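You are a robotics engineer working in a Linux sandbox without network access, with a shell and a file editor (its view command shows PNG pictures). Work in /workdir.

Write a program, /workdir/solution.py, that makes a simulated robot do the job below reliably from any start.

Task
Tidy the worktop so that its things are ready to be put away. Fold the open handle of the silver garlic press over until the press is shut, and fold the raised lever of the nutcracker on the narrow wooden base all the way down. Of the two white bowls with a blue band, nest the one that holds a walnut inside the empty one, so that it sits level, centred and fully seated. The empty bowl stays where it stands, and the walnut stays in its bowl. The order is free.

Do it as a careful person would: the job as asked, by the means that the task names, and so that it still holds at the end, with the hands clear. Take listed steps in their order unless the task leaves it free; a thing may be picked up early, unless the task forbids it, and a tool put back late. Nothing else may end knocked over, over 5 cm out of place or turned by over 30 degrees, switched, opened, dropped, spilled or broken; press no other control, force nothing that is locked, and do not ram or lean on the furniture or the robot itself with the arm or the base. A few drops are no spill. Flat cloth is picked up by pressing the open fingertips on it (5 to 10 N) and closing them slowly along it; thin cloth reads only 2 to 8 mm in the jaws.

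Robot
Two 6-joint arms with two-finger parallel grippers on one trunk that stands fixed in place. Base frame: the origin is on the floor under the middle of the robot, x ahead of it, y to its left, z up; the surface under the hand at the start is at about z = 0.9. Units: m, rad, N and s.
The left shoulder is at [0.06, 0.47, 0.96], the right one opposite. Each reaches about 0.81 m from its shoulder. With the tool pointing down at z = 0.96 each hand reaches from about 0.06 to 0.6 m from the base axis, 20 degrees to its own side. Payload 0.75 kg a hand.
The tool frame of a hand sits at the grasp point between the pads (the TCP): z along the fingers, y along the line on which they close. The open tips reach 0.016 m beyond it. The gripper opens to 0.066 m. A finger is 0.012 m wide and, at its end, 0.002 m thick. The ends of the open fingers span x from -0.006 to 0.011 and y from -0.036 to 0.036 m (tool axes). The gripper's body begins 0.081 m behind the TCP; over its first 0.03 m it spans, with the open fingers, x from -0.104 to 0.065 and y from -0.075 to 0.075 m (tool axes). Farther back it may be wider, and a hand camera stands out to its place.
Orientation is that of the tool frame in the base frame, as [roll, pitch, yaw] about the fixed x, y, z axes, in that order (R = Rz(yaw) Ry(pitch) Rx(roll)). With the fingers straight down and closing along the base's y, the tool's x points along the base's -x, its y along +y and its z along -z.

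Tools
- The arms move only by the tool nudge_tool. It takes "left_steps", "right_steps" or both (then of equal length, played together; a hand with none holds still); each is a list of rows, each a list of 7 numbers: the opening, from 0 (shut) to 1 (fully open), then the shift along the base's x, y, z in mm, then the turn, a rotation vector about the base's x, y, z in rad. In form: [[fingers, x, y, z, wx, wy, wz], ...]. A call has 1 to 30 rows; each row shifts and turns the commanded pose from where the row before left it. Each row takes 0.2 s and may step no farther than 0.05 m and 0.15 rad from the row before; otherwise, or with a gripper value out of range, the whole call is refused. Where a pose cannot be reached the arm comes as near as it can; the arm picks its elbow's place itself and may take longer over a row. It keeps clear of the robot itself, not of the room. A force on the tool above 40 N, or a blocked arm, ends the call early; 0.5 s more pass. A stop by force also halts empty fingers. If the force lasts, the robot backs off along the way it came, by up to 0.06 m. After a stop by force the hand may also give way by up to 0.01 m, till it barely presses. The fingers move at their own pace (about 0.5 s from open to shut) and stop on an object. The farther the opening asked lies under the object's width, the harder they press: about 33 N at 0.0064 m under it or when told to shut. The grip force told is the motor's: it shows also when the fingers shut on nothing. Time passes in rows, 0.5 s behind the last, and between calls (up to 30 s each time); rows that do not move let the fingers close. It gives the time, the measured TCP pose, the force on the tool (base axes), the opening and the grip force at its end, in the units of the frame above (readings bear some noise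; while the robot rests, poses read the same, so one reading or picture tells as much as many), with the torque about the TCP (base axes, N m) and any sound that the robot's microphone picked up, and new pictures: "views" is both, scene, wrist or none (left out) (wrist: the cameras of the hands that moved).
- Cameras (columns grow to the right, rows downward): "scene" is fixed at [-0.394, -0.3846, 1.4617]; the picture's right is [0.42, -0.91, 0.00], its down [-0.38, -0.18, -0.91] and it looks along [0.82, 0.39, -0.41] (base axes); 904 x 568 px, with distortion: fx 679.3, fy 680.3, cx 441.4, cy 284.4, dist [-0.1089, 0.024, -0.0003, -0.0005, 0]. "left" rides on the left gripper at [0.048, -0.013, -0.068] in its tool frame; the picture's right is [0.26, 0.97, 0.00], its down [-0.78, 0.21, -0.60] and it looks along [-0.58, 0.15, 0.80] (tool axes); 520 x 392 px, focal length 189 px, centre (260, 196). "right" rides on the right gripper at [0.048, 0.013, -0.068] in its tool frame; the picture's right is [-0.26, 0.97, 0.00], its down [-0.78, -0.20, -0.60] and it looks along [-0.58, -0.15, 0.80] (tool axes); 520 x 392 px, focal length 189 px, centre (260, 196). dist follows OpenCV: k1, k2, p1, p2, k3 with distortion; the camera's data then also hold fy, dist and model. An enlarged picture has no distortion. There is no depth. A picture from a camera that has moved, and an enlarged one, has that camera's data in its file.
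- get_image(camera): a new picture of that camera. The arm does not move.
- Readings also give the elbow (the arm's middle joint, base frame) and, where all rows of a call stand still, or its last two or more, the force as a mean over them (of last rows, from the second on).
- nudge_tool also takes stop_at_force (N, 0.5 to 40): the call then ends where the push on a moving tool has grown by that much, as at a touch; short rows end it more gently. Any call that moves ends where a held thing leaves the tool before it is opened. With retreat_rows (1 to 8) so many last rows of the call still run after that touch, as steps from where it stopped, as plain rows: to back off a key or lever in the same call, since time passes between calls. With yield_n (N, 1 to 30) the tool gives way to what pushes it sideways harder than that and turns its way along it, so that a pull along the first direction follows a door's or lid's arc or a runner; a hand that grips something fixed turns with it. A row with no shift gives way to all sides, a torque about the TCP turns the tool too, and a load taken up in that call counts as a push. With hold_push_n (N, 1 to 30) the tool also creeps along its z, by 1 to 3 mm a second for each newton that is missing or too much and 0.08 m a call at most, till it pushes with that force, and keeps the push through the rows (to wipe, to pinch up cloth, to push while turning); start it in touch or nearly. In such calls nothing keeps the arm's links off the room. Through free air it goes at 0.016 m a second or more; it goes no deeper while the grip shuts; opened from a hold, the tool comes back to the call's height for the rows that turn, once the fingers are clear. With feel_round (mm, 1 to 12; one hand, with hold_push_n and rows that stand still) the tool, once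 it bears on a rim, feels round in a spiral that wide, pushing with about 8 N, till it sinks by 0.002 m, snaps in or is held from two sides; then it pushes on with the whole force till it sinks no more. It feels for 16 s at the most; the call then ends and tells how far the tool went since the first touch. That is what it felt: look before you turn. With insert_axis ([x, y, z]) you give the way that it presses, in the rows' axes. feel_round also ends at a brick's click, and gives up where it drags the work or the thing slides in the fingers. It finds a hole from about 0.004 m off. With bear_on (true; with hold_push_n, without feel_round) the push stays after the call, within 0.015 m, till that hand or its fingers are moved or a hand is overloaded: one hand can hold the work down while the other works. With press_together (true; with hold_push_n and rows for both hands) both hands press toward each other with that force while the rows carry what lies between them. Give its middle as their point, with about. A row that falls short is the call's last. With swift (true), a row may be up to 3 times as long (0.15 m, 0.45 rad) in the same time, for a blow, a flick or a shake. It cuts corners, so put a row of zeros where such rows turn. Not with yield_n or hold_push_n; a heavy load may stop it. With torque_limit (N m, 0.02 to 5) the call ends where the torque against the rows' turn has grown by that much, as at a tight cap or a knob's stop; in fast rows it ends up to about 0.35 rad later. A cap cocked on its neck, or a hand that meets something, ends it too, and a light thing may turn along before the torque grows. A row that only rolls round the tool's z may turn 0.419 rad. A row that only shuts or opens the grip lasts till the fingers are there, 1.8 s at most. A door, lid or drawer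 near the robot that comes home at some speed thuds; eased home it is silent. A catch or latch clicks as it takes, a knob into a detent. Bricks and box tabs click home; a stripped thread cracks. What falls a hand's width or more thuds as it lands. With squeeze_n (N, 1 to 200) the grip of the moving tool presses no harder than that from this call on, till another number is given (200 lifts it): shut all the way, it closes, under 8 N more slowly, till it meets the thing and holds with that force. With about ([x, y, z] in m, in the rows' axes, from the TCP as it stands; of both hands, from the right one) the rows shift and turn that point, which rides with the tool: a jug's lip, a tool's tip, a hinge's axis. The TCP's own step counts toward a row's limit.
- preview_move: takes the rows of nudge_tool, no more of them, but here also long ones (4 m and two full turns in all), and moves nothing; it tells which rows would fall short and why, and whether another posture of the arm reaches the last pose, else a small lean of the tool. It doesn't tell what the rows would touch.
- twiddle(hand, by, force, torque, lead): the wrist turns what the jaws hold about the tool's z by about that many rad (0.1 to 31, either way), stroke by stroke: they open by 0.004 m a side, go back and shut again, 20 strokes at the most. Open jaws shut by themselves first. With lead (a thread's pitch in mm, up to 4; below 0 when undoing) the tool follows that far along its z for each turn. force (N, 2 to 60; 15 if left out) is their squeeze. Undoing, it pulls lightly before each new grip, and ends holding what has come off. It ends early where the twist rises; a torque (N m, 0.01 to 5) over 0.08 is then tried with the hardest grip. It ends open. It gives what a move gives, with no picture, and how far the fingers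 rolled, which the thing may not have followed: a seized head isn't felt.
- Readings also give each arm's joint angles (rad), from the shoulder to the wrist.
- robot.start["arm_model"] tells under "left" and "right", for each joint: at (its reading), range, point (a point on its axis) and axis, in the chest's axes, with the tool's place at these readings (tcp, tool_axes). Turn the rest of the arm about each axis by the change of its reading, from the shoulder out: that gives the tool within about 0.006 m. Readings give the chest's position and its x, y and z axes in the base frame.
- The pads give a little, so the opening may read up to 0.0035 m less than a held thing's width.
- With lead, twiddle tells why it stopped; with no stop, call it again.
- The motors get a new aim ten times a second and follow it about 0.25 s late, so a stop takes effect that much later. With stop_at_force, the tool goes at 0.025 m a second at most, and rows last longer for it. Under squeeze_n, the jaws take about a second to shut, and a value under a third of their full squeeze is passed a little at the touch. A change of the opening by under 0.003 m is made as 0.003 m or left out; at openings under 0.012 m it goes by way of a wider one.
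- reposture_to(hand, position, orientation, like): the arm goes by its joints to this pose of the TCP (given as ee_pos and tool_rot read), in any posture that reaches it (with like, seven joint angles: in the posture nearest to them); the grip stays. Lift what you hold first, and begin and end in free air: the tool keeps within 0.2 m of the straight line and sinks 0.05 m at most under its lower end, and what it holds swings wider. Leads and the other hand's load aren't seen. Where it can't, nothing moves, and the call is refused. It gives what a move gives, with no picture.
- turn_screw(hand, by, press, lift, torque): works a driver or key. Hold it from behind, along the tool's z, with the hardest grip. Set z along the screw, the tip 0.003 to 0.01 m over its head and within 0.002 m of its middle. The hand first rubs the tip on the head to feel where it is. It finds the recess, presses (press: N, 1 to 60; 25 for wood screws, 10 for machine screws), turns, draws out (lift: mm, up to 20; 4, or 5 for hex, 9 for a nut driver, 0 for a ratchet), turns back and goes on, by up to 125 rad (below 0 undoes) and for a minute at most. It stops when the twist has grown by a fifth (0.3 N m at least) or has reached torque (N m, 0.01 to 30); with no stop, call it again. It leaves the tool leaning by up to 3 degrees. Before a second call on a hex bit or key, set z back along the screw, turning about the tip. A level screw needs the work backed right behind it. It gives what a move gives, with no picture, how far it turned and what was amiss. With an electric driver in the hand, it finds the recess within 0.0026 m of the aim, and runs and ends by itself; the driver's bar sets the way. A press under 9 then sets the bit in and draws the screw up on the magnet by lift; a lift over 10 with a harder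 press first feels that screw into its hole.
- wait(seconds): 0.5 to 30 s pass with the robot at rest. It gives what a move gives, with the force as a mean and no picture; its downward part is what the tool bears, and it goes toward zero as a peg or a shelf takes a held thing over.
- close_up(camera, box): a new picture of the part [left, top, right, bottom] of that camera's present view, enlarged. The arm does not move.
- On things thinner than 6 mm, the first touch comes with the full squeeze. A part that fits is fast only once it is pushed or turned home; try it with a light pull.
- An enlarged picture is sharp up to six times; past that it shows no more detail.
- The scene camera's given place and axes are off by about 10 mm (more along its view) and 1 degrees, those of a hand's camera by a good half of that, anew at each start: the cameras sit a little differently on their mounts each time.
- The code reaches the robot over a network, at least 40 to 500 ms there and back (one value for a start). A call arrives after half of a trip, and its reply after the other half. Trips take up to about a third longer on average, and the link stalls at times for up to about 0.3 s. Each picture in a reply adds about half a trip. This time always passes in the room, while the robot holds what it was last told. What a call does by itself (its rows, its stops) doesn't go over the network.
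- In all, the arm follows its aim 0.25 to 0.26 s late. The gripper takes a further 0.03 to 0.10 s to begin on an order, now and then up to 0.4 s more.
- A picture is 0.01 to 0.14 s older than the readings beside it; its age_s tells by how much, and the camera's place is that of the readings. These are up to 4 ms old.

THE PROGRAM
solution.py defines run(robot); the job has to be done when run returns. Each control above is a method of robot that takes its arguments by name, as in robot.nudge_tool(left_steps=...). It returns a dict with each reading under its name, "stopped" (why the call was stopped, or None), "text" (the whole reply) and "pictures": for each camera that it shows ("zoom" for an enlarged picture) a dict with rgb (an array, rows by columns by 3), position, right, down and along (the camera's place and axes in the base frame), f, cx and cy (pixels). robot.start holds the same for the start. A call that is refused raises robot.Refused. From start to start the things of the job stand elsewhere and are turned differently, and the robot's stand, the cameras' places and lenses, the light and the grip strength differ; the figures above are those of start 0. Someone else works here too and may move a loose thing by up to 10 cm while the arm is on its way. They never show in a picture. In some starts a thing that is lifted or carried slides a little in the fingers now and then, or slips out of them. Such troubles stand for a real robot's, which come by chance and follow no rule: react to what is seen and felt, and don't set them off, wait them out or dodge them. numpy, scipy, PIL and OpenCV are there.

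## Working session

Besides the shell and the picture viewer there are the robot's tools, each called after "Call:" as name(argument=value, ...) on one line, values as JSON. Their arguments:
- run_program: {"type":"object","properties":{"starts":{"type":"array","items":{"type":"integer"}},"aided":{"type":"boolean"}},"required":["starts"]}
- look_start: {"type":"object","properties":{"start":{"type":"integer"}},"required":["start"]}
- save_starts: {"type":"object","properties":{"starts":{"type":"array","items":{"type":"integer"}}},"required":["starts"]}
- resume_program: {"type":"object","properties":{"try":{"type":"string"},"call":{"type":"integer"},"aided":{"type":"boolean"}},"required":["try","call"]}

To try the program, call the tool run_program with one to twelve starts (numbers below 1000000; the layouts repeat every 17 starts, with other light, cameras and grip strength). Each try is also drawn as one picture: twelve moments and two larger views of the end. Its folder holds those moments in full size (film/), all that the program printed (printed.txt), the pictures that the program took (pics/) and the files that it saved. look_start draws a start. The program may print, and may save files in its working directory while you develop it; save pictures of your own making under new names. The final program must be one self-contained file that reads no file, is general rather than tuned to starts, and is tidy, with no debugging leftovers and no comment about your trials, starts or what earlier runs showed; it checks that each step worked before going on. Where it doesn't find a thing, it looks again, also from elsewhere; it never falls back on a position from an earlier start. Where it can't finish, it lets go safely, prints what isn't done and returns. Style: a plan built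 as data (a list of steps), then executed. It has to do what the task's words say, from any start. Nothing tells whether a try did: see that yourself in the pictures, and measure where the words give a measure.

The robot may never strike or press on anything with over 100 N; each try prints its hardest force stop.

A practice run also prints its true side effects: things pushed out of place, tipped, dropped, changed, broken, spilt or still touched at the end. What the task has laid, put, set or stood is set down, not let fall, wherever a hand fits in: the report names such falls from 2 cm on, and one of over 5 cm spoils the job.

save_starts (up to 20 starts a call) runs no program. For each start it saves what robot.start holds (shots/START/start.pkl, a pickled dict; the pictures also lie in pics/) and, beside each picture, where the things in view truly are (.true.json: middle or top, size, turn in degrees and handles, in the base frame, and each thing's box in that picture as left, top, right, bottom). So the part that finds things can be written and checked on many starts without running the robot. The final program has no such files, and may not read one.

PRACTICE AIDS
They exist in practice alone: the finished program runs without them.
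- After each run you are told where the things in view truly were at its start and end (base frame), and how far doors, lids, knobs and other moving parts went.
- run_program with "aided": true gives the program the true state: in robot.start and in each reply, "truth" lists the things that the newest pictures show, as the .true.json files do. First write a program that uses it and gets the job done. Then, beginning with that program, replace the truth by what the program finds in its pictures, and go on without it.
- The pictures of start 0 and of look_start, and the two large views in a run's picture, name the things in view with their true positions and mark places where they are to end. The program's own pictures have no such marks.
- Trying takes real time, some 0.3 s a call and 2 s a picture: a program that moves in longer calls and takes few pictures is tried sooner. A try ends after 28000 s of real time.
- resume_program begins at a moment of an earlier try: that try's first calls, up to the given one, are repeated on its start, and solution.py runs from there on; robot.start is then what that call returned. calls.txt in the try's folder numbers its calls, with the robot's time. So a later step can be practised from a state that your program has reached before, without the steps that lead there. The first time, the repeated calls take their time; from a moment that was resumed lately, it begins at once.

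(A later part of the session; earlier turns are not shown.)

```bash
cd /workdir; cat dev/p4_job.py
```

```text
from p3_move import *  # build: drop


# ---------------------------------------------------------------- the worktop as the robot knows it

class Worktop:
    """The arms, the things of the job, and the ways of looking at them."""

    # Poses near the robot from which each hand surveys the worktop: x, y to its own side, z,
    # then the turn toward the middle and the forward tilt in degrees.
    SURVEY = [(0.32, 0.36, 1.15, 25, 15), (0.33, 0.24, 1.11, 65, 5), (0.37, 0.2, 1.15, 45, 35),
              (0.39, 0.12, 1.16, 0, 35), (0.35, 0.18, 1.13, -20, 5)]
    VARIANTS = np.array([(0, 0, 0, 0, 0), (0.02, -0.05, 0.04, -15, 5), (-0.02, 0.04, 0.02, 15, -5),
                         (0, -0.08, 0.07, 0, 0)])
    AREA = (0.15, -0.6), (0.85, 0.6)

    def __init__(self, robot):
        self.robot = robot
        self.arms = [Arm(robot, "left"), Arm(robot, "right")]
        self.grain = GrainMap(self.arms)
        self.nutcracker, self.press = Nutcracker(), Press()
        self.full, self.empty = Bowl("bowl with the walnut", [0, BowlWall.NEST_RISE]), Bowl("empty bowl", [0])
        self.things = [self.nutcracker, self.press, self.full, self.empty]
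        self.fence, self.spots = np.zeros((0, 4)), np.zeros((0, 3))
        self.surveys, self.seatings, self.all_found = 0, 0, False

    # room to move

    def balls(self, *left_out):
        return np.vstack([np.zeros((0, 4))] + [thing.balls() for thing in self.things
                                               if thing.state is not None and thing not in left_out])

    def obstacles(self):
        return np.vstack([self.balls(), self.fence])

    def fence_in(self):
        """Mark off the field that the job's things span.

        Other things stand behind it and, from the nutcracker's hinge on, beside it: a fence keeps the hands off.
        """
        centres, radius = self.balls()[:, :2], 0.12
        low, high = centres.min(0), centres.max(0)
        (_, right), (back, left) = low - 0.045 - radius, high + 0.045 + radius
        sides = lattice(np.linspace(self.nutcracker.state[0] + 0.02, back, 4), [right, left], [TOP + 0.125], [radius])
        self.fence = np.vstack([sides, lattice([back + 0.03], np.linspace(right, left, 10), [TOP + 0.1], [radius])])
        self.spots = lattice(*(np.arange(a + 0.065, b - 0.065, 0.04) for a, b in zip(low, high)),
                             [TOP + BowlWall.HEIGHT])

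    def free_spots(self, *near):
        """Places in the field where the bowl with the walnut can stand, the nearest to these points first."""
        balls = self.balls(self.full)
        room = np.linalg.norm(self.spots[:, None, :2] - balls[:, :2], axis=-1) - balls[:, 3]
        spots = self.spots[np.all(room > BowlWall.RADIUS + 0.02, 1)]
        return spots[np.argsort(sum(np.sum((spots - point) ** 2, 1) for point in near))]

    def other(self, arm):
        return self.arms[1 - self.arms.index(arm)]

    def go(self, arm, target):
        """Take an empty hand to a pose, round the things and the other arm."""
        if arm.opening < 1:
            arm.grip(FULL_OPENING)
        other = self.other(arm)
        travel(arm, target, np.vstack([self.obstacles(), arm_balls(other, other.pose)]))

    def is_parked(self, arm):
        return np.linalg.norm(arm.pose[:3, 3] - arm.home[:3, 3]) < 0.06

    def park(self, arm):
        if not self.is_parked(arm):
            self.go(arm, arm.home)

    # looking

    def picture(self, arm):
        return self.robot.get_image(camera=arm.side)["pictures"][arm.side]

    def view(self, arm):
        """A new view from an empty hand, which also sharpens that arm's calibration."""
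        picture = self.picture(arm)
        self.grain.add(arm, picture)
        self.grain.solve()
        return arm.view(picture)

    def tour(self, arm, stations):
        """Take pictures from these survey poses and calibrate the arm by them."""
        side = np.sign(arm.shoulder[1])
        self.park(self.other(arm))
        self.park(arm)
        shots = [(self.picture(arm), arm.joints)]
        for x, y, z, inward, tilt in stations:
            axes = turn(-side * np.radians(inward) * UP) @ turn([0, -np.radians(tilt), 0]) @ np.diag([-1, 1, -1])
            self.go(arm, pose([x, side * y, z], axes))
            shots.append((self.picture(arm), arm.joints))
        if arm.placed_mount is arm.stated_mount:
            place_hand_camera(arm, [picture for picture, _ in shots])
        if sum(self.grain.add(arm, *shot) for shot in shots) < 4:
            raise Setback(f"the {arm.side} camera shows too little of the worktop")
        self.grain.solve()
        return [(arm, *shot) for shot in shots]

    def survey(self):
        """Look the worktop over with both hands, from other poses each time, for the things not known."""
        if self.surveys == len(self.VARIANTS):
            raise Impasse("the worktop has been searched from all sides")
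        stations = self.SURVEY + self.VARIANTS[self.surveys]
        self.surveys += 1
        shots = [shot for arm in self.arms for shot in self.tour(arm, stations)]
        views = [arm.view(picture, joints) for arm, picture, joints in shots]
        for thing in (self.nutcracker, self.press):
            if not self.knows(thing):
                angles = np.linspace(thing.RAISED, thing.DOWN, 1 if self.surveys == 1 else 6)
                thing.state = next(iter(recognise(thing, views, *self.AREA, thing.YAWS, angles)), None)
        if not self.knows(self.full, self.empty):
            self.tell_bowls(recognise(self.full, views, *self.AREA, *self.full.likely()), views)
        if self.knows(self.nutcracker) and not self.all_found:
            self.fence_in()
            self.all_found = self.knows(*self.things)

    def tell_bowls(self, bowls, views):
        """Of the bowls found, one holds the walnut; one that stands raised is in the other."""
        for state in bowls:
            if Bowl.is_raised(state):
                self.full.state, self.empty.state = state, self.empty.guess(*state[:2], 0, 0)
                return
        shares = [brown_share(views, state) for state in bowls]
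        self.full.state = bowls[np.argmax(shares)] if max(shares, default=0) > WALNUT_SHARE else None
        if self.knows(self.full):
            self.empty.state = next((state for state in bowls if self.may_be(self.empty, state)), None)

    def knows(self, *things):
        return all(thing.state is not None for thing in things)

    def require(self, *things):
        if not self.knows(*things):
            self.survey()
        for thing in things:
            if thing.state is None:
                raise Setback(f"the {thing.name} is not to be seen")

    def may_be(self, thing, state):
        """False for a state at which one bowl would be mistaken for the other."""
        twin = {self.full: self.empty, self.empty: self.full}.get(thing)
        if twin is None or twin.state is None or np.linalg.norm(state[:2] - twin.state[:2]) > 0.06:
            return True
        return Bowl.is_raised(state if thing is self.full else twin.state)

    def sighting(self, thing, view):
        """The state at which a view shows a thing near where it was, or None."""
        found = recognise(thing, [view], thing.state[:2] - 0.13, thing.state[:2] + 0.13, *thing.likely())
        return next((state for state in found if self.may_be(thing, state)), None)

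    def look(self, thing, sights):
        """Find a thing anew from about one of these directions, and from elsewhere if it is not made out."""
        arm = min(self.arms, key=lambda arm: np.linalg.norm(thing.state[:2] - arm.shoulder[:2]))
        self.park(self.other(arm))
        poses, merits = viewpoints(arm, thing.balls()[:, :3], self.obstacles(), sights, self.balls(thing, self.empty))
        for _ in range(min(3, len(poses))):
            if thing.view is not None:
                merits -= np.linalg.norm((poses @ arm.mount())[:, :3, 3] - thing.view.origin, axis=1) < 0.05
            self.go(arm, poses[merits.argmax()])
            thing.view = self.view(arm)
            DUMP.append(("look", thing.name, thing.view, thing.state, TRUTH[0]))  # build: drop
            state = self.sighting(thing, thing.view)
            if state is not None:
                thing.state = state
                return
        self.park(arm)
        thing.state = None
        raise Setback(f"the {thing.name} is not where it was")

    def confirm(self, thing, view, least):
        """Make sure that a thing is still where it was: its outline and its surfaces have to show there.

        A thing that has been found anew after a doubt gets more benefit of the next one.
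        """
        DUMP.append(("confirm", thing.name, view, thing.state.copy(), least, TRUTH[0]))  # build: drop
        state, share = refine(thing, [view], thing.state, thing.SPREAD / 4)
        moved = np.linalg.norm(thing.balls(state) - thing.balls(), axis=1).mean()
        log("confirm", thing.name, f"share {share * likeness(thing, view, state):.2f} moved {moved * 1000:.1f}")  # build: drop
        if share * likeness(thing, view, state) < least * 0.75 ** thing.doubts or moved > 0.008:
            thing.state = next(state for state in (self.sighting(thing, view), thing.state) if state is not None)
            thing.doubts += 1
            raise Setback(f"the {thing.name} no longer shows where it was")


# ---------------------------------------------------------------- folding a handle

def plan_fold(top, thing):
    """The arm and the tool poses that lead the handle round its hinge, lying loose between the fingers.

    The fingers lean in from the side, so that one is before the handle and one behind it. The more they lean,
    the less they push the thing aside, but the lower the hand comes at the end.
    The first pose stands off from the handle, and so does the last.
    """
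    angles = np.linspace(thing.state[3], thing.DOWN + thing.LET_GO, int((thing.state[3] - thing.DOWN) / 0.08) + 3)
    shares = np.linspace(0, 1, len(angles))
    handles = np.array([thing.frames([*thing.state[:3], angle])[1] for angle in angles])
    first, last, pair, hand, radius, sense = (values[:, None] for values in grid(
        np.radians(np.arange(0, 171, 10)), np.radians(np.arange(40, 141, 10)), np.arange(len(thing.FORK_LEANS)),
        [1, -1], thing.FORK_RADII, [1, -1]))
    slants = first + (last - first) * shares - angles
    leans = np.radians([np.interp(shares, [0.4, 0.9], ends) for ends in thing.FORK_LEANS])[pair[:, 0]]
    along = -np.stack([np.cos(leans) * np.cos(slants), hand * np.sin(leans), np.cos(leans) * np.sin(slants)], -1)
    depths = np.interp(angles - thing.DOWN, [0.1, 0.35], [-0.003, 0.008])[:, None]
    ways = handles @ tool_pose(radius[..., None] * [1, 0, 0] + depths * along, along,
                               sense[..., None] * np.cross([1, 0, 0], along))
    ways = np.concatenate([ways[:, :1] @ pose([0, 0, -0.07]), ways, ways[:, -1:] @ pose([0, 0, -0.06])], 1)
    penalty = (0.15 * np.abs(slants[:, -1] - slants[:, 0]) + 0.5 * np.abs(slants[:, -1] - 1.5)
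               + 10 * (np.abs(slants).max(1) > 2) - 0.5 * leans.mean(1)
               + 0.2 * (radius == thing.FORK_RADII) @ np.arange(len(thing.FORK_RADII)))
    steps = np.linspace(0, len(angles) - 1, 7).astype(int)

    def gaps(arm, some):
        own = [clearance(arm, some[:, k + 1], thing.balls([*thing.state[:3], angles[k]]), HAND_BODY) for k in steps]
        return [np.min(own, 0)] + [clearance(arm, some[:, [0, *steps + 1, -1]], balls, hand_boxes(0.03), 0).min(1)
                                   for balls in (top.balls(thing), top.fence)]

    plan = best_way(top.arms, ways, penalty, gaps)
    if plan is None:
        raise Impasse(f"neither arm can swing the handle of the {thing.name}")
    return plan[0], ways[plan[1]]


def is_folded(top, thing):
    top.require(thing)
    across = heading(thing.state[2] + np.pi / 2)
    top.look(thing, [across - 0.8 * UP, -across - 0.8 * UP])
    log("angle", thing.name, np.degrees(thing.state[3]))  # build: drop
    return thing.state[3] < thing.DOWN + np.radians(4.5)


def fold(top, thing):
    arm, way = plan_fold(top, thing)
    log(arm.side, way[1][:3, 2], way[-2][:3, 2], INFO)  # build: drop
    top.park(top.other(arm))
    top.go(arm, way[0])
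    arm.settle(way[0], 0.004)
    top.confirm(thing, top.view(arm), 0.22)
    arm.grip(thing.FORK_WIDTH + 0.02 * ramp(thing.state[3] - thing.DOWN, 0.1, 0.3))
    try:
        arm.track([way[1] @ pose([0, 0, -distance]) for distance in (0.05, 0.03, 0.015, 0)])
        arm.settle(way[1], 0.002)
        top.confirm(thing, arm.view(top.picture(arm)), 0.06)
        arm.grip(thing.FORK_WIDTH)
        arm.track(way[2:-1])
    finally:
        arm.track([arm.pose @ pose([0, 0, -distance]) for distance in (0.01, 0.025, 0.06)])


# ---------------------------------------------------------------- nesting the bowls

SEATED = BowlWall.NEST_RISE + 0.0025        # the highest rise that counts as fully seated
MOST_SEATINGS = 9                           # each one may shift the empty bowl a little


def rim_grasps(depth):
    """Tool poses, in a bowl's axes, that pinch its rim this deep, and how awkward each is.

    The fingers slant along the rim, with the camera on the low side.
    """
    azimuth, slant = grid(np.radians(np.arange(0, 360, 10)),
                          np.radians([-60, -50, -40, -30, -15, 15, 30, 40, 50, 60]))
    outward = heading(azimuth)
    normal = outward * np.cos(BowlWall.LEAN) - UP * np.sin(BowlWall.LEAN)
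    down = -UP * np.cos(BowlWall.LEAN) - outward * np.sin(BowlWall.LEAN)
    along = down * np.cos(slant)[:, None] + np.cross(UP, outward) * np.sin(slant)[:, None]
    pinch = 0.068 * outward + down * (depth - 0.003 * np.abs(np.sin(slant)))[:, None]
    return tool_pose(pinch - 0.008 * along, along, -np.sign(slant)[:, None] * normal), 0.6 * slant ** 2


def carry_places(start, end, balls):
    """Places of the rim's middle on a low way from start to end, lifted only over what is in between."""
    places = np.linspace(start, end, int(np.linalg.norm((end - start)[:2]) / 0.025) + 2)
    places[:, 2] = TOP + BowlWall.HEIGHT + 0.02
    wall = BowlWall().balls()
    for place in places:
        while np.any(np.linalg.norm((place + wall[:, :3])[:, None] - balls[:, :3], axis=-1)
                     - wall[:, 3:] - balls[:, 3] < 0.016):
            place[2] += 0.005
    apart = np.linalg.norm(places[:, None, :2] - places[:, :2], axis=-1)
    places[:, 2] = (places[:, 2] - 0.8 * apart).max(1)
    return places


def legs(way):
    """A way cut into moves about a bowl's width long, counted from its end."""
    return np.split(way, range(len(way) - 7, 0, -7)[::-1])


def plan_carry(top, start, goal, arms, grasps, awkward):
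    """The best of these arms and grasps, and the bowl's poses on the way to above the goal; or None."""
    places = carry_places(start, goal, top.balls(top.full))
    choice, swing = grid(np.arange(len(grasps)), np.radians(np.arange(-90, 91, 15)))
    shares = np.concatenate([[0, 0], np.linspace(0, 1, len(places)), [1, 1]])
    bowls = pose(np.vstack([start + 0.06 * UP, start, places, goal, goal + 0.05 * UP]),
                 turn(np.outer(swing, shares)[..., None] * UP))
    penalty = awkward[choice] + 0.02 * np.abs(swing) / (np.linalg.norm(goal - start) / 2 + 0.01)
    kinds = [(top.balls(top.full, top.empty), hand_boxes(0.035)), (top.balls(top.full), HAND_BODY),
             (top.fence, hand_boxes(0.035))]
    plan = best_way(arms, bowls @ grasps[choice, None], penalty,
                    lambda arm, some: [clearance(arm, some, *kind).min(1) for kind in kinds])
    if plan: INFO.append(np.r_[choice[plan[1]], np.degrees(swing[plan[1]])])  # build: drop
    return plan and (plan[0], grasps[choice[plan[1]]], bowls[plan[1], 2:-2])


def plan_pick(top, start, goal):
    """A carry with any grasp. Over the other bowl's rim the grasp is a shallow one."""
    return plan_carry(top, start, goal, top.arms, *rim_grasps(0.004 if Bowl.is_raised(start) else 0.007))


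def plan_relay(top, start, goal):
    """A carry to a free spot from which the other hand can go on to the goal."""
    for spot in top.free_spots(start, goal)[:12]:
        plan = plan_pick(top, spot, goal) and plan_pick(top, start, spot)
        if plan:
            return plan
    raise Impasse("neither arm can bring the bowl with the walnut to the empty one")


def see_stack(top, view):
    """The rise of the one bowl in the other, and its tilt. Both bowls' states are set by it."""
    full, empty = top.full.state, top.empty.state
    start = np.array([*full[:2], empty[2], np.clip(full[2] - empty[2], 0.019, 0.028), *full[3:]])
    state, share = refine(Stack(), [view], start)
    log("stack", state[:3], f"rise {state[3] * 1000:.1f} share {share:.2f}", np.degrees(state[4:]))  # build: drop
    if share < 0.65:
        raise Setback("the one bowl does not show centred in the other")
    top.empty.state = np.append(state[:3], [0, 0])
    top.full.state = np.append(state[:3] + state[3] * UP, state[4:])
    return state[3], np.linalg.norm(state[4:])


class Carry:
    """One hand carries the bowl with the walnut by its rim, while the other watches it go into the empty one."""

    LOOSE = 0.028       # the opening round the rim

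    def __init__(self, top, arm, grasp, way):
        self.top, self.arm, self.grasp, self.way = top, arm, grasp, way
        self.watcher = top.other(arm)
        self.origin = top.full.frames(top.full.state)[0]
        self.seat = top.empty.state[:3] + BowlWall.NEST_RISE * UP
        self.borne = True

    @property
    def holding(self):
        return self.arm.opening == 0 and self.arm.width > 0.002

    @property
    def bowl(self):
        return self.arm.pose @ np.linalg.inv(self.grasp)

    # the watching hand

    def post_watcher(self):
        """Put the other hand where it sees the empty bowl well and is out of the way."""
        top, seated = self.top, pose(self.seat, self.way[-1][:3, :3]) @ self.grasp
        swept = arm_balls(self.arm, np.array([self.arm.pose, *self.way[::-2] @ self.grasp, seated]))
        points = np.vstack([circle(BowlWall.RADIUS, rise, 12) + self.seat for rise in (-0.035, 0, 0.07)])
        screens = np.vstack([arm_balls(self.arm, seated), top.balls(top.full, top.empty)])
        poses, merits = viewpoints(self.watcher, points, np.vstack([top.obstacles(), swept]), ALL_ROUND, screens)
        if not len(poses):
            raise Impasse("there is no place from which to watch the empty bowl")
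        top.go(self.watcher, poses[merits.argmax()])
        self.see_empty_bowl(top.view(self.watcher), height_spread=0.003)

    def watcher_view(self):
        view = self.watcher.view(self.top.picture(self.watcher), hidden=hand_solids(self.arm))
        DUMP.append(("watch", self.top.full.name, view, self.top.full.at(self.bowl), self.top.empty.state.copy(), TRUTH[0]))  # build: drop
        return view

    def see_empty_bowl(self, view, height_spread=1e-6):
        """Place the empty bowl by what shows of it past the other."""
        top = self.top
        wall = carry(top.full.frames(top.full.state)[0], BowlWall.HULL)
        if np.linalg.norm((top.full.state - top.empty.state)[:2]) < BowlWall.RADIUS:
            wall = wall[wall[:, 2] > top.empty.state[2]]
        view = View(view.picture, view.camera, [*view.hidden, wall])
        state, share = refine(top.empty, [view], top.empty.state, [0.005, 0.005, height_spread, 0.001, 0.001])
        log("   empty", state[:3], f"{share:.2f} rel", (top.full.state - state)[:3] * 1000, np.degrees(top.full.state[3:]))  # build: drop
        if share < 0.5:
            top.empty.state = top.sighting(top.empty, view)
            raise Setback("the empty bowl no longer shows where it was")
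        top.empty.state, self.seat = np.append(state[:3], [0, 0]), state[:3] + BowlWall.NEST_RISE * UP

    def see_held_bowl(self, view):
        """Correct the grasp by where the bowl hangs. False if it is not made out."""
        full, expected = self.top.full, self.bowl
        state, share = refine(full, [view], full.at(expected))
        if share < 0.75:
            state, share = max((state, share), refine(full, [view], full.at(expected), 2 * full.SPREAD, FAR_REACHES),
                               key=lambda fit: fit[1])
        log("watch", (state - full.at(expected))[:3] * 1000, f"{share:.2f} w {self.arm.width}")  # build: drop
        if share > 0.6:
            full.state = state
            tilt = np.cross(expected[:3, 2], full.frames(state)[0][:3, 2])
            self.grasp = np.linalg.inv(pose(state[:3], turn(tilt) @ expected[:3, :3])) @ self.arm.pose
        return share > 0.6

    def watch(self):
        view, apart = self.watcher_view(), np.linalg.norm((self.bowl[:3, 3] - self.seat)[:2])
        seen = apart < 0.13 and self.see_held_bowl(view)
        self.see_empty_bowl(view)
        if apart < 0.02 and not seen:
            raise Setback("the bowl does not show where the hand should hold it")

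    # the carrying hand

    def approach(self):
        above = shifted(self.origin @ self.grasp, 0.06 * UP)
        self.top.park(self.watcher)
        self.top.go(self.arm, above)
        self.arm.settle(above, 0.004)

    def pick(self):
        top, arm, target = self.top, self.arm, self.origin @ self.grasp
        top.confirm(top.full, top.view(arm), 0.18)
        arm.grip(self.LOOSE)
        arm.track([shifted(target, height * UP) for height in (0.04, 0.025)])
        top.confirm(top.full, arm.view(top.picture(arm)), 0.16)
        arm.track([shifted(target, height * UP) for height in (0.01, 0)])
        self.lift(self.origin)

    def lift(self, bowl):
        """Pinch the rim of the bowl, which stands between the fingers at this pose, and raise it a little."""
        self.arm.settle(bowl @ self.grasp, 0.002)
        self.arm.grip(0)
        log("width", self.arm.width)  # build: drop
        if not 0.002 < self.arm.width < 0.012:
            raise Setback("the fingers did not close on the bowl's rim")
        for height in (0.009, 0.02):
            self.move(shifted(bowl, height * UP))

    def move(self, *bowls):
        self.borne = False
        self.arm.glide(np.array(bowls) @ self.grasp)
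        if not self.holding:
            raise Setback("the bowl has slipped out of the fingers")
        self.top.full.state = self.top.full.at(self.bowl)

    def set_down(self, height):
        """Sink in small steps until the bowl is borne, as it should be with its rim at this height, and open."""
        stalls = 0
        for _ in range(14):
            before = self.bowl[2, 3]
            self.arm.nudge(-0.004 * UP)
            stalls = stalls + 1 if before - self.bowl[2, 3] < 0.0012 else 0
            if self.bowl[2, 3] < height - 0.003 or (stalls >= 2 and self.bowl[2, 3] < height + 0.014):
                break
        self.top.full.state, self.borne = self.top.full.at(self.bowl), True
        self.arm.nudge(0.003 * min(stalls, 3) * UP)
        self.arm.grip(self.LOOSE)

    def bring_to_seat(self):
        for leg in legs(self.way):
            self.move(*leg)
            self.watch()

    def lower_into_seat(self):
        """Set the bowl into the other. While it rides high, turn it to where the rises so far put its fit."""
        top, axes = self.top, self.way[-1][:3, :3]
        twists = np.radians(np.arange(-30, 30.1, 0.5))
        ease = self.arm.ease(pose(self.seat, turn(np.outer(twists, UP)) @ axes) @ self.grasp)
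        strain = 2 * np.abs(twists) - ease + 100 * (ease < 0)
        misfit = np.zeros(len(twists))
        self.hover(axes, (0.06, 0.045, 0.032, 0.022))
        grasp = self.grasp
        while True:
            self.set_down(self.seat[2])
            top.seatings += 1
            rise, _ = see_stack(top, self.watcher_view())
            if rise < SEATED or top.seatings >= MOST_SEATINGS:
                return
            twist = step_between(pose(axes=axes), self.bowl)[1][2]
            misfit = 0.6 * misfit + ((Stack.rise_at(twists - twist) - rise) / 0.001) ** 2
            log("twist", np.degrees([twist, twists[np.argmin(misfit + strain)]]))  # build: drop
            self.grasp = grasp
            self.lift(pose(top.empty.state[:3] + max(rise, 0.023) * UP, turn(twist * UP) @ axes))
            self.hover(turn(twists[np.argmin(misfit + strain)] * UP) @ axes, (0.038, 0.03, 0.022))

    def hover(self, axes, heights):
        for height in heights:
            self.move(pose(self.seat + height * UP, axes))
            self.watch()

    def stand(self, way):
        """Carry the bowl along a way and set it down on the worktop at its end."""
        spot = pose([*way[-1][:2, 3], TOP + BowlWall.HEIGHT], way[-1][:3, :3])
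        for leg in [*legs(way), [shifted(spot, 0.012 * UP)]]:
            self.move(*leg)
        self.set_down(spot[2, 3])

    def set_aside(self):
        """Stand the held bowl on a free spot near where it came from, unless it is deep in the other already."""
        top, place = self.top, self.bowl[:3, 3]
        if np.linalg.norm(place - self.seat) < 0.042:
            return self.set_down(self.seat[2])
        top.park(self.watcher)
        self.grasp = pose(axes=turn(step_between(pose(), self.bowl)[1][2] * UP)) @ self.grasp
        for spot in top.free_spots(self.origin[:3, 3])[:30]:
            plan = plan_carry(top, place, spot, [self.arm], self.grasp[None], np.zeros(1))
            if plan:
                return self.stand(plan[2])
        self.stand(pose(carry_places(place, self.origin[:3, 3], top.balls(top.full))))

    def let_go(self):
        """Set the bowl down if it still hangs, and draw the open fingers up along its wall."""
        for _ in range(ATTEMPTS):
            if self.holding and not self.borne:
                with suppress(Setback):
                    self.set_aside()
        self.arm.grip(max(self.arm.width, self.LOOSE))
        outward = unit((self.arm.pose - self.bowl)[:3, 3] * [1, 1, 0])
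        self.arm.track([shifted(self.arm.pose, height * (UP + 0.2 * outward)) for height in (0.01, 0.025, 0.05)])


def is_nested(top):
    """Whether the one bowl sits level and deep in the other, which also makes it centred."""
    top.require(top.full, top.empty)
    top.look(top.full, ALL_ROUND)
    if not 0.009 < top.full.state[2] - top.empty.state[2] < 0.033:
        return False
    rise, tilt = see_stack(top, top.full.view)
    return rise < SEATED + 0.001 and tilt < np.radians(4)


def nest(top):
    if top.seatings >= MOST_SEATINGS:
        raise Impasse("the one bowl does not sink fully into the other")
    start, goal = top.full.state[:3], top.empty.state[:3] + BowlWall.NEST_RISE * UP
    direct = plan_pick(top, start, goal)
    job = Carry(top, *(direct or plan_relay(top, start, goal)))
    log(job.arm.side, INFO)  # build: drop
    job.approach()
    if direct:
        job.post_watcher()
    try:
        job.pick()
        if direct:
            job.bring_to_seat()
            job.lower_into_seat()
        else:
            job.stand(job.way)
    finally:
        job.let_go()


def shows_walnut(top):
    top.require(top.full)
    return top.full.view is not None and brown_share([top.full.view], top.full.state) > WALNUT_SHARE


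# ---------------------------------------------------------------- the plan

Step = namedtuple("Step", "goal holds act")
ROUNDS, ATTEMPTS = 2, 4


def make_plan(top):
    """The job as a list of steps: what has to hold, how to see whether it does, and how to bring it about."""
    return [
        Step("finding the things", partial(top.knows, *top.things), top.survey),
        Step("folding the nutcracker's lever down",
             partial(is_folded, top, top.nutcracker), partial(fold, top, top.nutcracker)),
        Step("shutting the garlic press", partial(is_folded, top, top.press), partial(fold, top, top.press)),
        Step("nesting the bowls", partial(is_nested, top), partial(nest, top)),
        Step("seeing the walnut in its bowl", partial(shows_walnut, top), partial(top.look, top.full, [-UP])),
    ]


def carry_out(step, setbacks):
    """Act until the step's goal is seen to hold, or the attempts are used up."""
    for attempt in range(ATTEMPTS + 1):
        try:
            if step.holds():
                return True
            if attempt < ATTEMPTS:
                step.act()
        except setbacks as setback:
            print(f"Setback in {step.goal}: {setback}")
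            log("SETBACK", setback)  # build: drop
            if isinstance(setback, Impasse):
                break
    return False


def run(robot):
    top = Worktop(robot)
    setbacks = (Setback, robot.Refused)
    steps = make_plan(top)
    for _ in range(ROUNDS):
        steps = [step for step in steps if not carry_out(step, setbacks)]
    parking = [Step(f"taking the {arm.side} hand away", partial(top.is_parked, arm), partial(top.park, arm))
               for arm in top.arms]
    steps += [step for step in parking if not carry_out(step, setbacks)]
    for step in steps:
        print(f"Not done: {step.goal}")
TRUTH = [None]  # build: drop
```

```bash
cd /workdir; cat dev/p2_see.py; cat dev/plans.py; cat dev/driver.py; cat dev/build.py; cat dev/sum.py
```

```text
from p1_core import *  # build: drop


# ---------------------------------------------------------------- the things and their shapes

def grid(*values):
    """All combinations of these values, one flat array for each."""
    return [axis.ravel() for axis in np.meshgrid(*values, indexing="ij")]


def lattice(*values):
    return np.column_stack(grid(*values))


def circle(radius, height, count):
    return radius * heading(np.arange(count) * 2 * np.pi / count) + height * UP


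class Bar:
    """A part along x, with a rectangular cross-section whose corners are rounded by `rounding`."""

    def __init__(self, material, xs, half_width, zs, rounding):
        self.material, self.xs, self.half_width, self.zs = material, xs, half_width, zs
        angles = (np.arange(16) + 0.5) * np.pi / 8
        y = np.sign(np.cos(angles)) * (half_width - rounding) + rounding * np.cos(angles)
        z = np.mean(zs) + np.sign(np.sin(angles)) * (np.ptp(zs) / 2 - rounding) + rounding * np.sin(angles)
        self.hull = ConvexHull([(x, *section) for x in xs for section in zip(y, z)])

    def edges(self, eye):
        """The outline seen from `eye`: its material, points, their directions, and points just inside."""
        hull = self.hull
        facing = hull.equations @ np.append(eye, 1) > 0
        face, corner = np.nonzero(facing[:, None] & ~facing[hull.neighbors])
        starts, ends = (hull.points[hull.simplices[face, (corner + k) % 3]] for k in (1, 2))
        lengths = np.linalg.norm(ends - starts, axis=1)
        counts = np.round(np.minimum(lengths / 0.002, 6 + lengths / 0.006)).astype(int)
        points = np.vstack([np.linspace(a, b, n + 2)[1:-1] for a, b, n in zip(starts, ends, counts)])
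        directions = np.repeat(unit(ends - starts), counts, 0)
        return [(self.material, points, directions, 0.98 * points + 0.02 * hull.points.mean(0))]

    def balls(self):
        radius = np.ptp(self.zs) / 2
        across = max(self.half_width - radius, 0)
        centres = lattice(np.linspace(self.xs[0] + radius, self.xs[1] - radius, int(np.ptp(self.xs) / 0.02) + 2),
                          np.linspace(-across, across, int(np.ceil(across / 0.012)) + 1), [np.mean(self.zs)])
        return np.column_stack([centres, np.full(len(centres), radius + 0.002)])


class Thing:
    """Something made of rigid parts. Its state is a few numbers, from which its frames follow.

    `view` is the latest close look at it, and `doubts` counts the times it did not show where expected.
    """

    state, view, doubts = None, None, 0

    def balls(self, state=None):
        """Balls (centre and radius) that stand for the thing's bulk."""
        frames = self.frames(self.state if state is None else state)
        return np.vstack([np.column_stack([carry(frame, balls[:, :3]), balls[:, 3]])
                          for frame, parts in zip(frames, self.PARTS) for balls in (p.balls() for p in parts)])


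class Hinged(Thing):
    """A base on the worktop with a handle on a level hinge.

    The state is the hinge's x and y, the heading of the handle when it lies flat, and the handle's angle.
    """

    SPREAD = np.array([0.01, 0.01, 0.05, 0.1])
    YAWS = np.radians(np.arange(0, 360, 4))
    CANDIDATES, APART = 16, (3, 3, 3, 3)        # how many states a search gives, and how many steps apart

    def frames(self, state):
        base = pose([state[0], state[1], TOP + self.HINGE_HEIGHT], turn(state[2] * UP))
        return base, base @ pose(axes=turn([0, -state[3], 0]))

    def guess(self, x, y, yaw, angle):
        return np.array([x, y, yaw, angle])

    def likely(self):
        """Headings and angles to try for a thing that may have been nudged."""
        return (self.state[2] + np.radians(np.arange(-32, 33, 4)),
                np.linspace(self.DOWN, self.RAISED, int((self.RAISED - self.DOWN) / 0.09) + 1))


class Nutcracker(Hinged):
    name = "nutcracker"
    HINGE_HEIGHT, RAISED, DOWN = 0.062, np.radians(80), np.radians(-7)
    FORK_RADII, FORK_LEANS, FORK_WIDTH, LET_GO = (0.2, 0.175), [(40, 40), (50, 50)], 0.029, 0.05
    PARTS = ([Bar("wood", (-0.026, 0.233), 0.0555, (-0.061, -0.04), 0.003)],
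             [Bar("dark", (0.02, 0.143), 0.006, (-0.005, 0.005), 0.001),
              Bar("wood", (0.143, 0.234), 0.0115, (-0.0115, 0.0115), 0.0115)])
    MARKS = ([("plain_wood", 0.6, lattice([0.09, 0.13, 0.17, 0.22], [-0.045, 0.045], [-0.042])),
              ("plain_wood", -0.4, lattice([0.03, 0.09, 0.15, 0.21], [-0.08, 0.08], [-0.05])),
              ("plain_wood", -0.2, lattice([-0.05, 0.255], [-0.035, 0.035], [-0.05])),
              ("dark", 0.15, lattice([0.03, 0.05], [-0.012, 0.012], [-0.035]))],
             [("plain_wood", 0.15, lattice([0.16, 0.19, 0.22], [0], [0])),
              ("dark", 0.1, lattice([0.07, 0.1, 0.13], [0], [0]))])


class Press(Hinged):
    name = "garlic press"
    HINGE_HEIGHT, RAISED, DOWN = 0.031, np.radians(150), 0.0
    FORK_RADII, FORK_LEANS, FORK_WIDTH, LET_GO = (0.13, 0.115, 0.145), [(60, 50), (60, 40), (52, 45)], 0.022, 0.045
    PARTS = ([Bar("pale", (0.038, 0.165), 0.0084, (-0.03, -0.0255), 0.002),
              Bar("pale", (0.004, 0.036), 0.016, (-0.008, -0.003), 0.002)],
             [Bar("pale", (0, 0.164), 0.0085, (-0.0018, 0.0025), 0.002)])
    MARKS = ([("plain_pale", 0.5, lattice(np.linspace(0.045, 0.158, 8), [0], [-0.025])),
              ("plain", -0.6, lattice(np.linspace(0.045, 0.155, 4), [-0.055, 0.055], [-0.025])),
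              ("plain", -0.2, lattice([0.173, 0.183], [0], [-0.025]))],
             [("plain_pale", 0.5, lattice(np.linspace(0.006, 0.158, 10), [0], [0.002])),
              ("plain_pale", -0.4, lattice([0.05, 0.1, 0.15], [-0.055, 0.055], [0.002])),
              ("plain_pale", -0.2, lattice([0.172, 0.182], [0], [0.002]))])


class BowlWall:
    """The wall of a bowl, in axes at the middle of its rim."""

    RADIUS, HEIGHT, LEAN = 0.07, 0.071, np.radians(13)
    NEST_RISE = 0.018                                   # from rim to rim when one is fully seated in the other
    HULL = np.vstack([circle(r, z, 16) for r, z in [(0.072, 0), (0.069, -0.016), (0.064, -0.035), (0.04, -0.071)]])
    RINGS = [(0.0692, -0.006), (0.0676, -0.0156)]       # the band's upper and lower edges: radius, height

    def __init__(self, covered=False):
        self.covered = covered

    def edges(self, eye):
        outward = circle(1, 0, 108)
        tangents = np.cross(UP, outward)
        facing = np.sum(unit(eye - self.RADIUS * outward) * (outward * np.cos(self.LEAN) - UP * np.sin(self.LEAN)), 1)
        far, near = (facing < -0.05) & (not self.covered), facing > 0.15
        rim = self.RADIUS * outward[far]
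        upper, lower = (radius * outward[near] + height * UP for radius, height in self.RINGS)
        return [("pale", rim, tangents[far], 0.98 * rim), ("blue", upper, tangents[near], lower),
                ("blue", lower, tangents[near], upper)]

    def balls(self):
        return np.vstack([np.column_stack([circle(r, z, n), np.full(n, size)])
                          for r, z, n, size in [(0.066, -0.005, 28, 0.006), (0.045, -0.033, 12, 0.019),
                                                (0.028, -0.061, 8, 0.01)]])


class Bowl(Thing):
    """The state is the middle of the rim and the bowl's tilt about the base's x and y."""

    SPREAD = np.array([0.01, 0.01, 0.005, 0.05, 0.05])
    YAWS = np.zeros(1)
    CANDIDATES, APART = 4, (1, 0, 15, 15)
    PARTS = ([BowlWall()],)
    MARKS = ([("plain_pale", 0.6, circle(0.058, -0.003, 12)), ("plain_pale", -0.6, circle(0.086, -0.003, 12)),
              ("blue", 1.5, circle(0.069, -0.01, 16)), ("blue", -1.5, circle(0.045, -0.01, 8))],)

    def __init__(self, name, rises):
        self.name, self.rises = name, rises

    def frames(self, state):
        return (pose(state[:3], turn([state[3], state[4], 0])),)

    def guess(self, x, y, yaw, rise):
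        return np.array([x, y, TOP + BowlWall.HEIGHT + rise, 0, 0])

    def likely(self):
        return self.YAWS, self.rises

    @staticmethod
    def is_raised(state):
        return state[2] > TOP + BowlWall.HEIGHT + BowlWall.NEST_RISE / 2

    def at(self, frame):
        """The state that goes with a frame."""
        return np.append(frame[:3, 3], np.cross(UP, frame[:3, 2])[:2])


class Stack(Thing):
    """One bowl centred in the other. The state is the middle of the lower rim, the upper one's rise and its tilt."""

    SPREAD = np.array([0.01, 0.01, 0.003, 0.01, 0.03, 0.03])
    PARTS = ([BowlWall(covered=True)], [BowlWall()])

    def frames(self, state):
        return pose(state[:3]), pose(state[:3] + state[3] * UP, turn([state[4], state[5], 0]))

    @staticmethod
    def rise_at(twist):
        """The walls are slightly fluted: one bowl rides high in the other when turned by this angle from its fit."""
        return BowlWall.NEST_RISE + 0.011 * np.abs(np.sin(6 * twist))


# ---------------------------------------------------------------- finding things in pictures

NEAR_REACHES = (0.009, 0.006, 0.004, 0.003)
FAR_REACHES = (0.02, 0.014, *NEAR_REACHES)
WALNUT_SHARE = 0.07         # the least brown share of a bowl's middle that counts as the walnut


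def evidence(views, material, points):
    """How much the points look like a material, as a mean over the views that show them."""
    total, weight = np.zeros(points.shape[:-1]), np.full(points.shape[:-1], 0.5)
    for view in views:
        pixels, depth = view.project(points), view.depth(points)
        share = sample(view.open_area, pixels) * (depth > 0.02) / np.maximum(depth, 0.2) ** 2
        total += share * sample(view.materials[material], pixels)
        weight += share
    return total / weight


def search(thing, views, low, high, yaws, settings):
    """Slide the thing's marks over a part of the worktop. Gives the best distinct states with their scores."""
    step, margin = 0.004, 68
    xs, ys = (np.arange(a - margin * step, b + margin * step, step) for a, b in zip(low, high))
    floor = np.stack(np.meshgrid(xs, ys, [0], indexing="ij"), -1)[:, :, 0].astype(np.float32)
    rows, columns = len(xs) - 2 * margin, len(ys) - 2 * margin
    layers, scores = {}, np.zeros((len(settings), len(yaws), rows, columns), np.float32)
    for score, setting in zip(scores, settings):
        for frame, marks in zip(thing.frames(thing.guess(0, 0, 0, setting)), thing.MARKS):
            for material, weight, points in marks:
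                for point in carry(frame, points):
                    key = material, round(point[2] / 0.005)
                    if key not in layers:
                        layers[key] = evidence(views, material, floor + point[2] * UP).astype(np.float32)
                    offsets = np.round(turn(np.outer(yaws, UP)) @ point / step).astype(int) + margin
                    for part, (i, j, _) in zip(score, offsets):
                        part += weight / len(points) * layers[key][i:i + rows, j:j + columns]
    found = []
    for _ in range(thing.CANDIDATES):
        best = setting, yaw, i, j = np.unravel_index(scores.argmax(), scores.shape)
        found.append((scores[best], thing.guess(xs[i + margin], ys[j + margin], yaws[yaw], settings[setting])))
        scores[tuple(slice(max(k - apart, 0), k + apart + 1) for k, apart in zip(best, thing.APART))] = -1
    return found


def find_edges(view, material, points, directions, inside, reach):
    """Look across each edge point, up to `reach` metres, for the place where the material ends."""
    pixels, normals = edge_normals(view, points, directions, inside)
    offsets = np.arange(-16, 16.1, 0.5)
    lines = pixels[:, None] + offsets[:, None] * normals[:, None]
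    sideways = normals[:, None, ::-1] * [1, -1]
    profiles = np.mean([sample(view.materials[material], lines + k * sideways) for k in (-2, -1, 0, 1, 2)], 0)
    steps = (sum(profiles[:, 4 - k:-4 - k] - profiles[:, 4 + k:len(offsets) - 4 + k] for k in (1, 2, 3, 4))) / 4
    limit = np.clip(reach * view.focal[0] / view.depth(points), 1.5, 13)[:, None]
    best = np.argmax(steps - (offsets[4:-4] / limit) ** 2 * 0.05 - (np.abs(offsets[4:-4]) > limit), 1)
    return pixels + offsets[4:-4][best, None] * normals, normals, steps[np.arange(len(best)), best]


def refine(thing, views, start, spread=None, reaches=NEAR_REACHES):
    """Fit the thing's outline to the views. Gives the state and the share of the outline that is borne out.

    Of parts that move against each other, the one with the lowest share counts, provided that it is in view.
    """
    spread = thing.SPREAD if spread is None else np.asarray(spread)
    state = np.array(start, float)
    for reach in reaches:
        seen, totals = [], np.zeros(len(thing.PARTS))
        for view in views:
            for index, (frame, parts) in enumerate(zip(thing.frames(state), thing.PARTS)):
                eye = (view.origin - frame[:3, 3]) @ frame[:3, :3]
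                for material, points, directions, inside in (e for part in parts for e in part.edges(eye)):
                    shown = view.shows(carry(frame, points)) if len(points) else []
                    if np.any(shown):
                        found, normals, steps = find_edges(
                            view, material, carry(frame, points[shown]), directions[shown] @ frame[:3, :3].T,
                            carry(frame, inside[shown]), reach)
                        clear = steps > 0.1
                        seen.append((view, index, points[shown][clear], found[clear], normals[clear]))
                        totals[index] += len(clear)
        if totals.max() < 20:
            return state, 0.0

        def misfit(scaled):
            frames = thing.frames(start + scaled * spread)
            return np.concatenate([np.sum((view.project(carry(frames[index], points)) - found) * normals, 1)
                                   for view, index, points, found, normals in seen])

        def weighed(scaled):
            gaps = misfit(scaled)
            return np.append(gaps / np.sqrt(1 + gaps ** 2 / 2), scaled)

        scaled = least_squares(weighed, (state - start) / spread, max_nfev=12, ftol=1e-4).x
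        state = start + scaled * spread
    owners = np.concatenate([np.full(len(points), index) for _, index, points, _, _ in seen])
    met = np.bincount(owners[np.abs(misfit(scaled)) < 1.5], minlength=len(totals))
    return state, np.min(met[totals >= 20] / totals[totals >= 20])


def likeness(thing, view, state):
    """How much the part to be handled, as far as it is in view, looks like its materials."""
    values = [0.0]
    for material, weight, points in thing.MARKS[-1]:
        points = carry(thing.frames(state)[-1], points)
        if weight > 0:
            values += list(sample(view.materials[material], view.project(points))[view.shows(points)])
    return np.mean(values)


def recognise(thing, views, low, high, yaws, settings):
    """States at which the views bear out both the thing's surfaces and its outline, the best first."""
    found = []
    for score, state in search(thing, views, low, high, yaws, settings):
        if score > 0.35:
            state, share = refine(thing, views, state)
            centres = thing.balls(state)[:, :3]
            support = share * max(view.shows(centres).mean() * likeness(thing, view, state) for view in views)
            if share > 0.4: log(f"   {thing.name} score {score:.2f} share {share:.2f} support {support:.2f}", state)  # build: drop
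            if share > 0.4 and support > 0.22:
                found.append((share + support, state))
    return [state for _, state in sorted(found, key=lambda entry: -entry[0])]


def brown_share(views, bowl):
    """How much of the bowl's middle, at a walnut's height, looks brown in the view that shows most of it."""
    spots = bowl[:3] + np.vstack([circle(radius, -0.042, 12) for radius in (0.006, 0.014, 0.022)])
    shares = []
    for view in views:
        at_rim = spots + (view.origin - spots) * 0.042 / (view.origin[2] - spots[:, 2:])
        seen = view.shows(spots) & (np.linalg.norm(at_rim - bowl[:3], axis=1) < 0.063)
        shares.append(np.mean(seen * sample(view.materials["brown"], view.project(spots))))
    log("   walnut", bowl[:3], max(shares))  # build: drop
    return max(shares)
import sys,glob,pickle,json,time; sys.path.insert(0,'/workdir/dev')
from p4_job import *
import p4_job
np.set_printoptions(precision=2,suppress=True,linewidth=170)
E=[(.631,-.101),(.669,-.145),(.655,-.052),(.511,.035),(.64,-.103),(.509,-.003),(.592,.149),(.651,.14),(.51,-.02),(.64,.06),(.57,-.06),(.61,-.11),(.575,.15),(.52,.02),(.61,.145),(.569,.036),(.687,.086)]
def world(k):
    class R: start=pickle.load(open(f'/workdir/shots/{k}/start.pkl','rb'))
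    T=json.load(open(f'/workdir/shots/{k}/pics/000_scene.true.json'))['things']; B=np.array([t for t in T if t['name']=='bowl' and 'centre' in t][0]['centre'][:2])
    top=Worktop(R); top.full.state=np.r_[B,.971,0,0]; top.empty.state=np.r_[E[k],.971,0,0]
    top.nutcracker.state=np.r_[B+[.306,-.065],np.pi,Nutcracker.RAISED]; top.press.state=np.r_[B+[.063,.3],np.pi/2,Press.RAISED]
    top.fence_in()
    K=[t['centre'] for f in glob.glob(f'/workdir/shots/{k}/pics/*.true.json') for t in json.load(open(f))['things'] if t['name']=='coffee mill crank'][0]
    top.mill=np.array([[*K[:2],1.11,.02],[K[0]+.07,K[1]+.012,1.06,.05],[K[0]+.07,K[1]+.012,.96,.075]])
    return top
if __name__=='__main__':
  np.set_printoptions(precision=3)
  for k in range(17):
    top=world(k); t=time.time(); print(k,end=' ')
    for th in(top.nutcracker,top.press):
        try: a,w=plan_fold(top,th); print(a.side[0],w[1][:3,2].round(2),w[-2][:3,2].round(2),INFO[0],'mill %.3f'%clearance(a,w,top.mill,floor=0).min() if th is top.nutcracker else '',end=' | ')
        except Setback as e: print('NONE',end=' | ')
        th.state[3]=th.DOWN
    p=plan_pick(top,top.full.state[:3],top.empty.state[:3]+[0,0,.018]); print(p and p[0].side[0],*INFO,"%.1f"%(time.time()-t))
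import sys; sys.path.insert(0,'/workdir/dev')
import p4_job, traceback, pickle, time
from p4_job import *
np.set_printoptions(precision=3,suppress=True,linewidth=170)
LOG=open('log.txt','w'); NOW=[0,0]
LOGGER[0]=lambda *a: print(f'[{NOW[0]:.0f}s #{NOW[1]}]',*a,file=LOG,flush=True)
REC=[]
class Spy:
    def __init__(s,r): s.r=r; s.start=r.start; s.Refused=r.Refused
    def __getattr__(s,n):
        f=getattr(s.r,n)
        def g(**k):
            NOW[1]+=1
            r=f(**k); NOW[0]=r.get('time_s',NOW[0])
            if 'truth' in r:
                T=r['truth']; TRUTH[0]=T if isinstance(T,list) else T['things']
            if r.get('stopped'): log('STOPPED',r['stopped'])
            if n=='nudge_tool': REC.append((NOW[1],k,{a:b for a,b in r.items() if a not in('pictures','truth')}))
            return r
        return g
def run(robot):
    t=time.process_time()
    try: p4_job.run(Spy(robot))
    finally:
        log('cpu',time.process_time()-t)
        for d in DUMP:
            for k in ('materials','grey','open_area'): d[2].__dict__.pop(k,None)
        pickle.dump(DUMP,open('dump.pkl','wb')); pickle.dump(REC,open('rec.pkl','wb'))
import re
text=''.join(l for p in ('p1_core','p2_see','p3_move','p4_job') for l in open(f'/workdir/dev/{p}.py') if '# build: drop' not in l)
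text=re.sub(r'\n{4,}','\n\n\n',text).rstrip()+'\n'
open('/workdir/dev/sol.py','w').write(text)
print(len(text.splitlines()),'lines')
import sys,pickle,re,glob; sys.path.insert(0,'/workdir/dev')
from p4_job import *
for d in sorted(sum((glob.glob(f'/workdir/runs/{a}*') for a in sys.argv[1:]),[])):
    L=open(d+'/log.txt').read()
    f=lambda p:re.findall(p,L)
    low=[]
    for e in pickle.load(open(d+'/dump.pkl','rb')):
        if e[-1]:
            b=sorted([t for t in e[-1] if t['name']=='bowl' and 'centre' in t],key=lambda t:t['centre'][2])
            if len(b)==2 and b[1]['centre'][2]>.95: low.append(b[0]['centre'])
    est=np.array([[float(v) for v in m.split()] for m in f(r'(?:   empty|stack) \[([^\]]*)\]')])
    mv=np.linalg.norm((np.array(low[-1])-low[0]) if low else (est[-1]-est[0])[:2])*1000 if len(est) else -1
    print(d[-8:],'ang',[round(float(a)) for a in f(r'angle \D*?(-?[\d.]+)')],'conf',' '.join(a[1:]+'/'+b for a,b in f(r'confirm .* share (\S+) moved (\S+)')),'w',f(r'width 0.00?(\d+)'),'rise',f(r'rise (\S+)'),'moved %.0f'%mv,'nut',f(r'walnut \[.*\] (\S{1,4})')[-1:],'stops',len(f('STOPPED')),'setbacks',len(f('SETBACK')))
```

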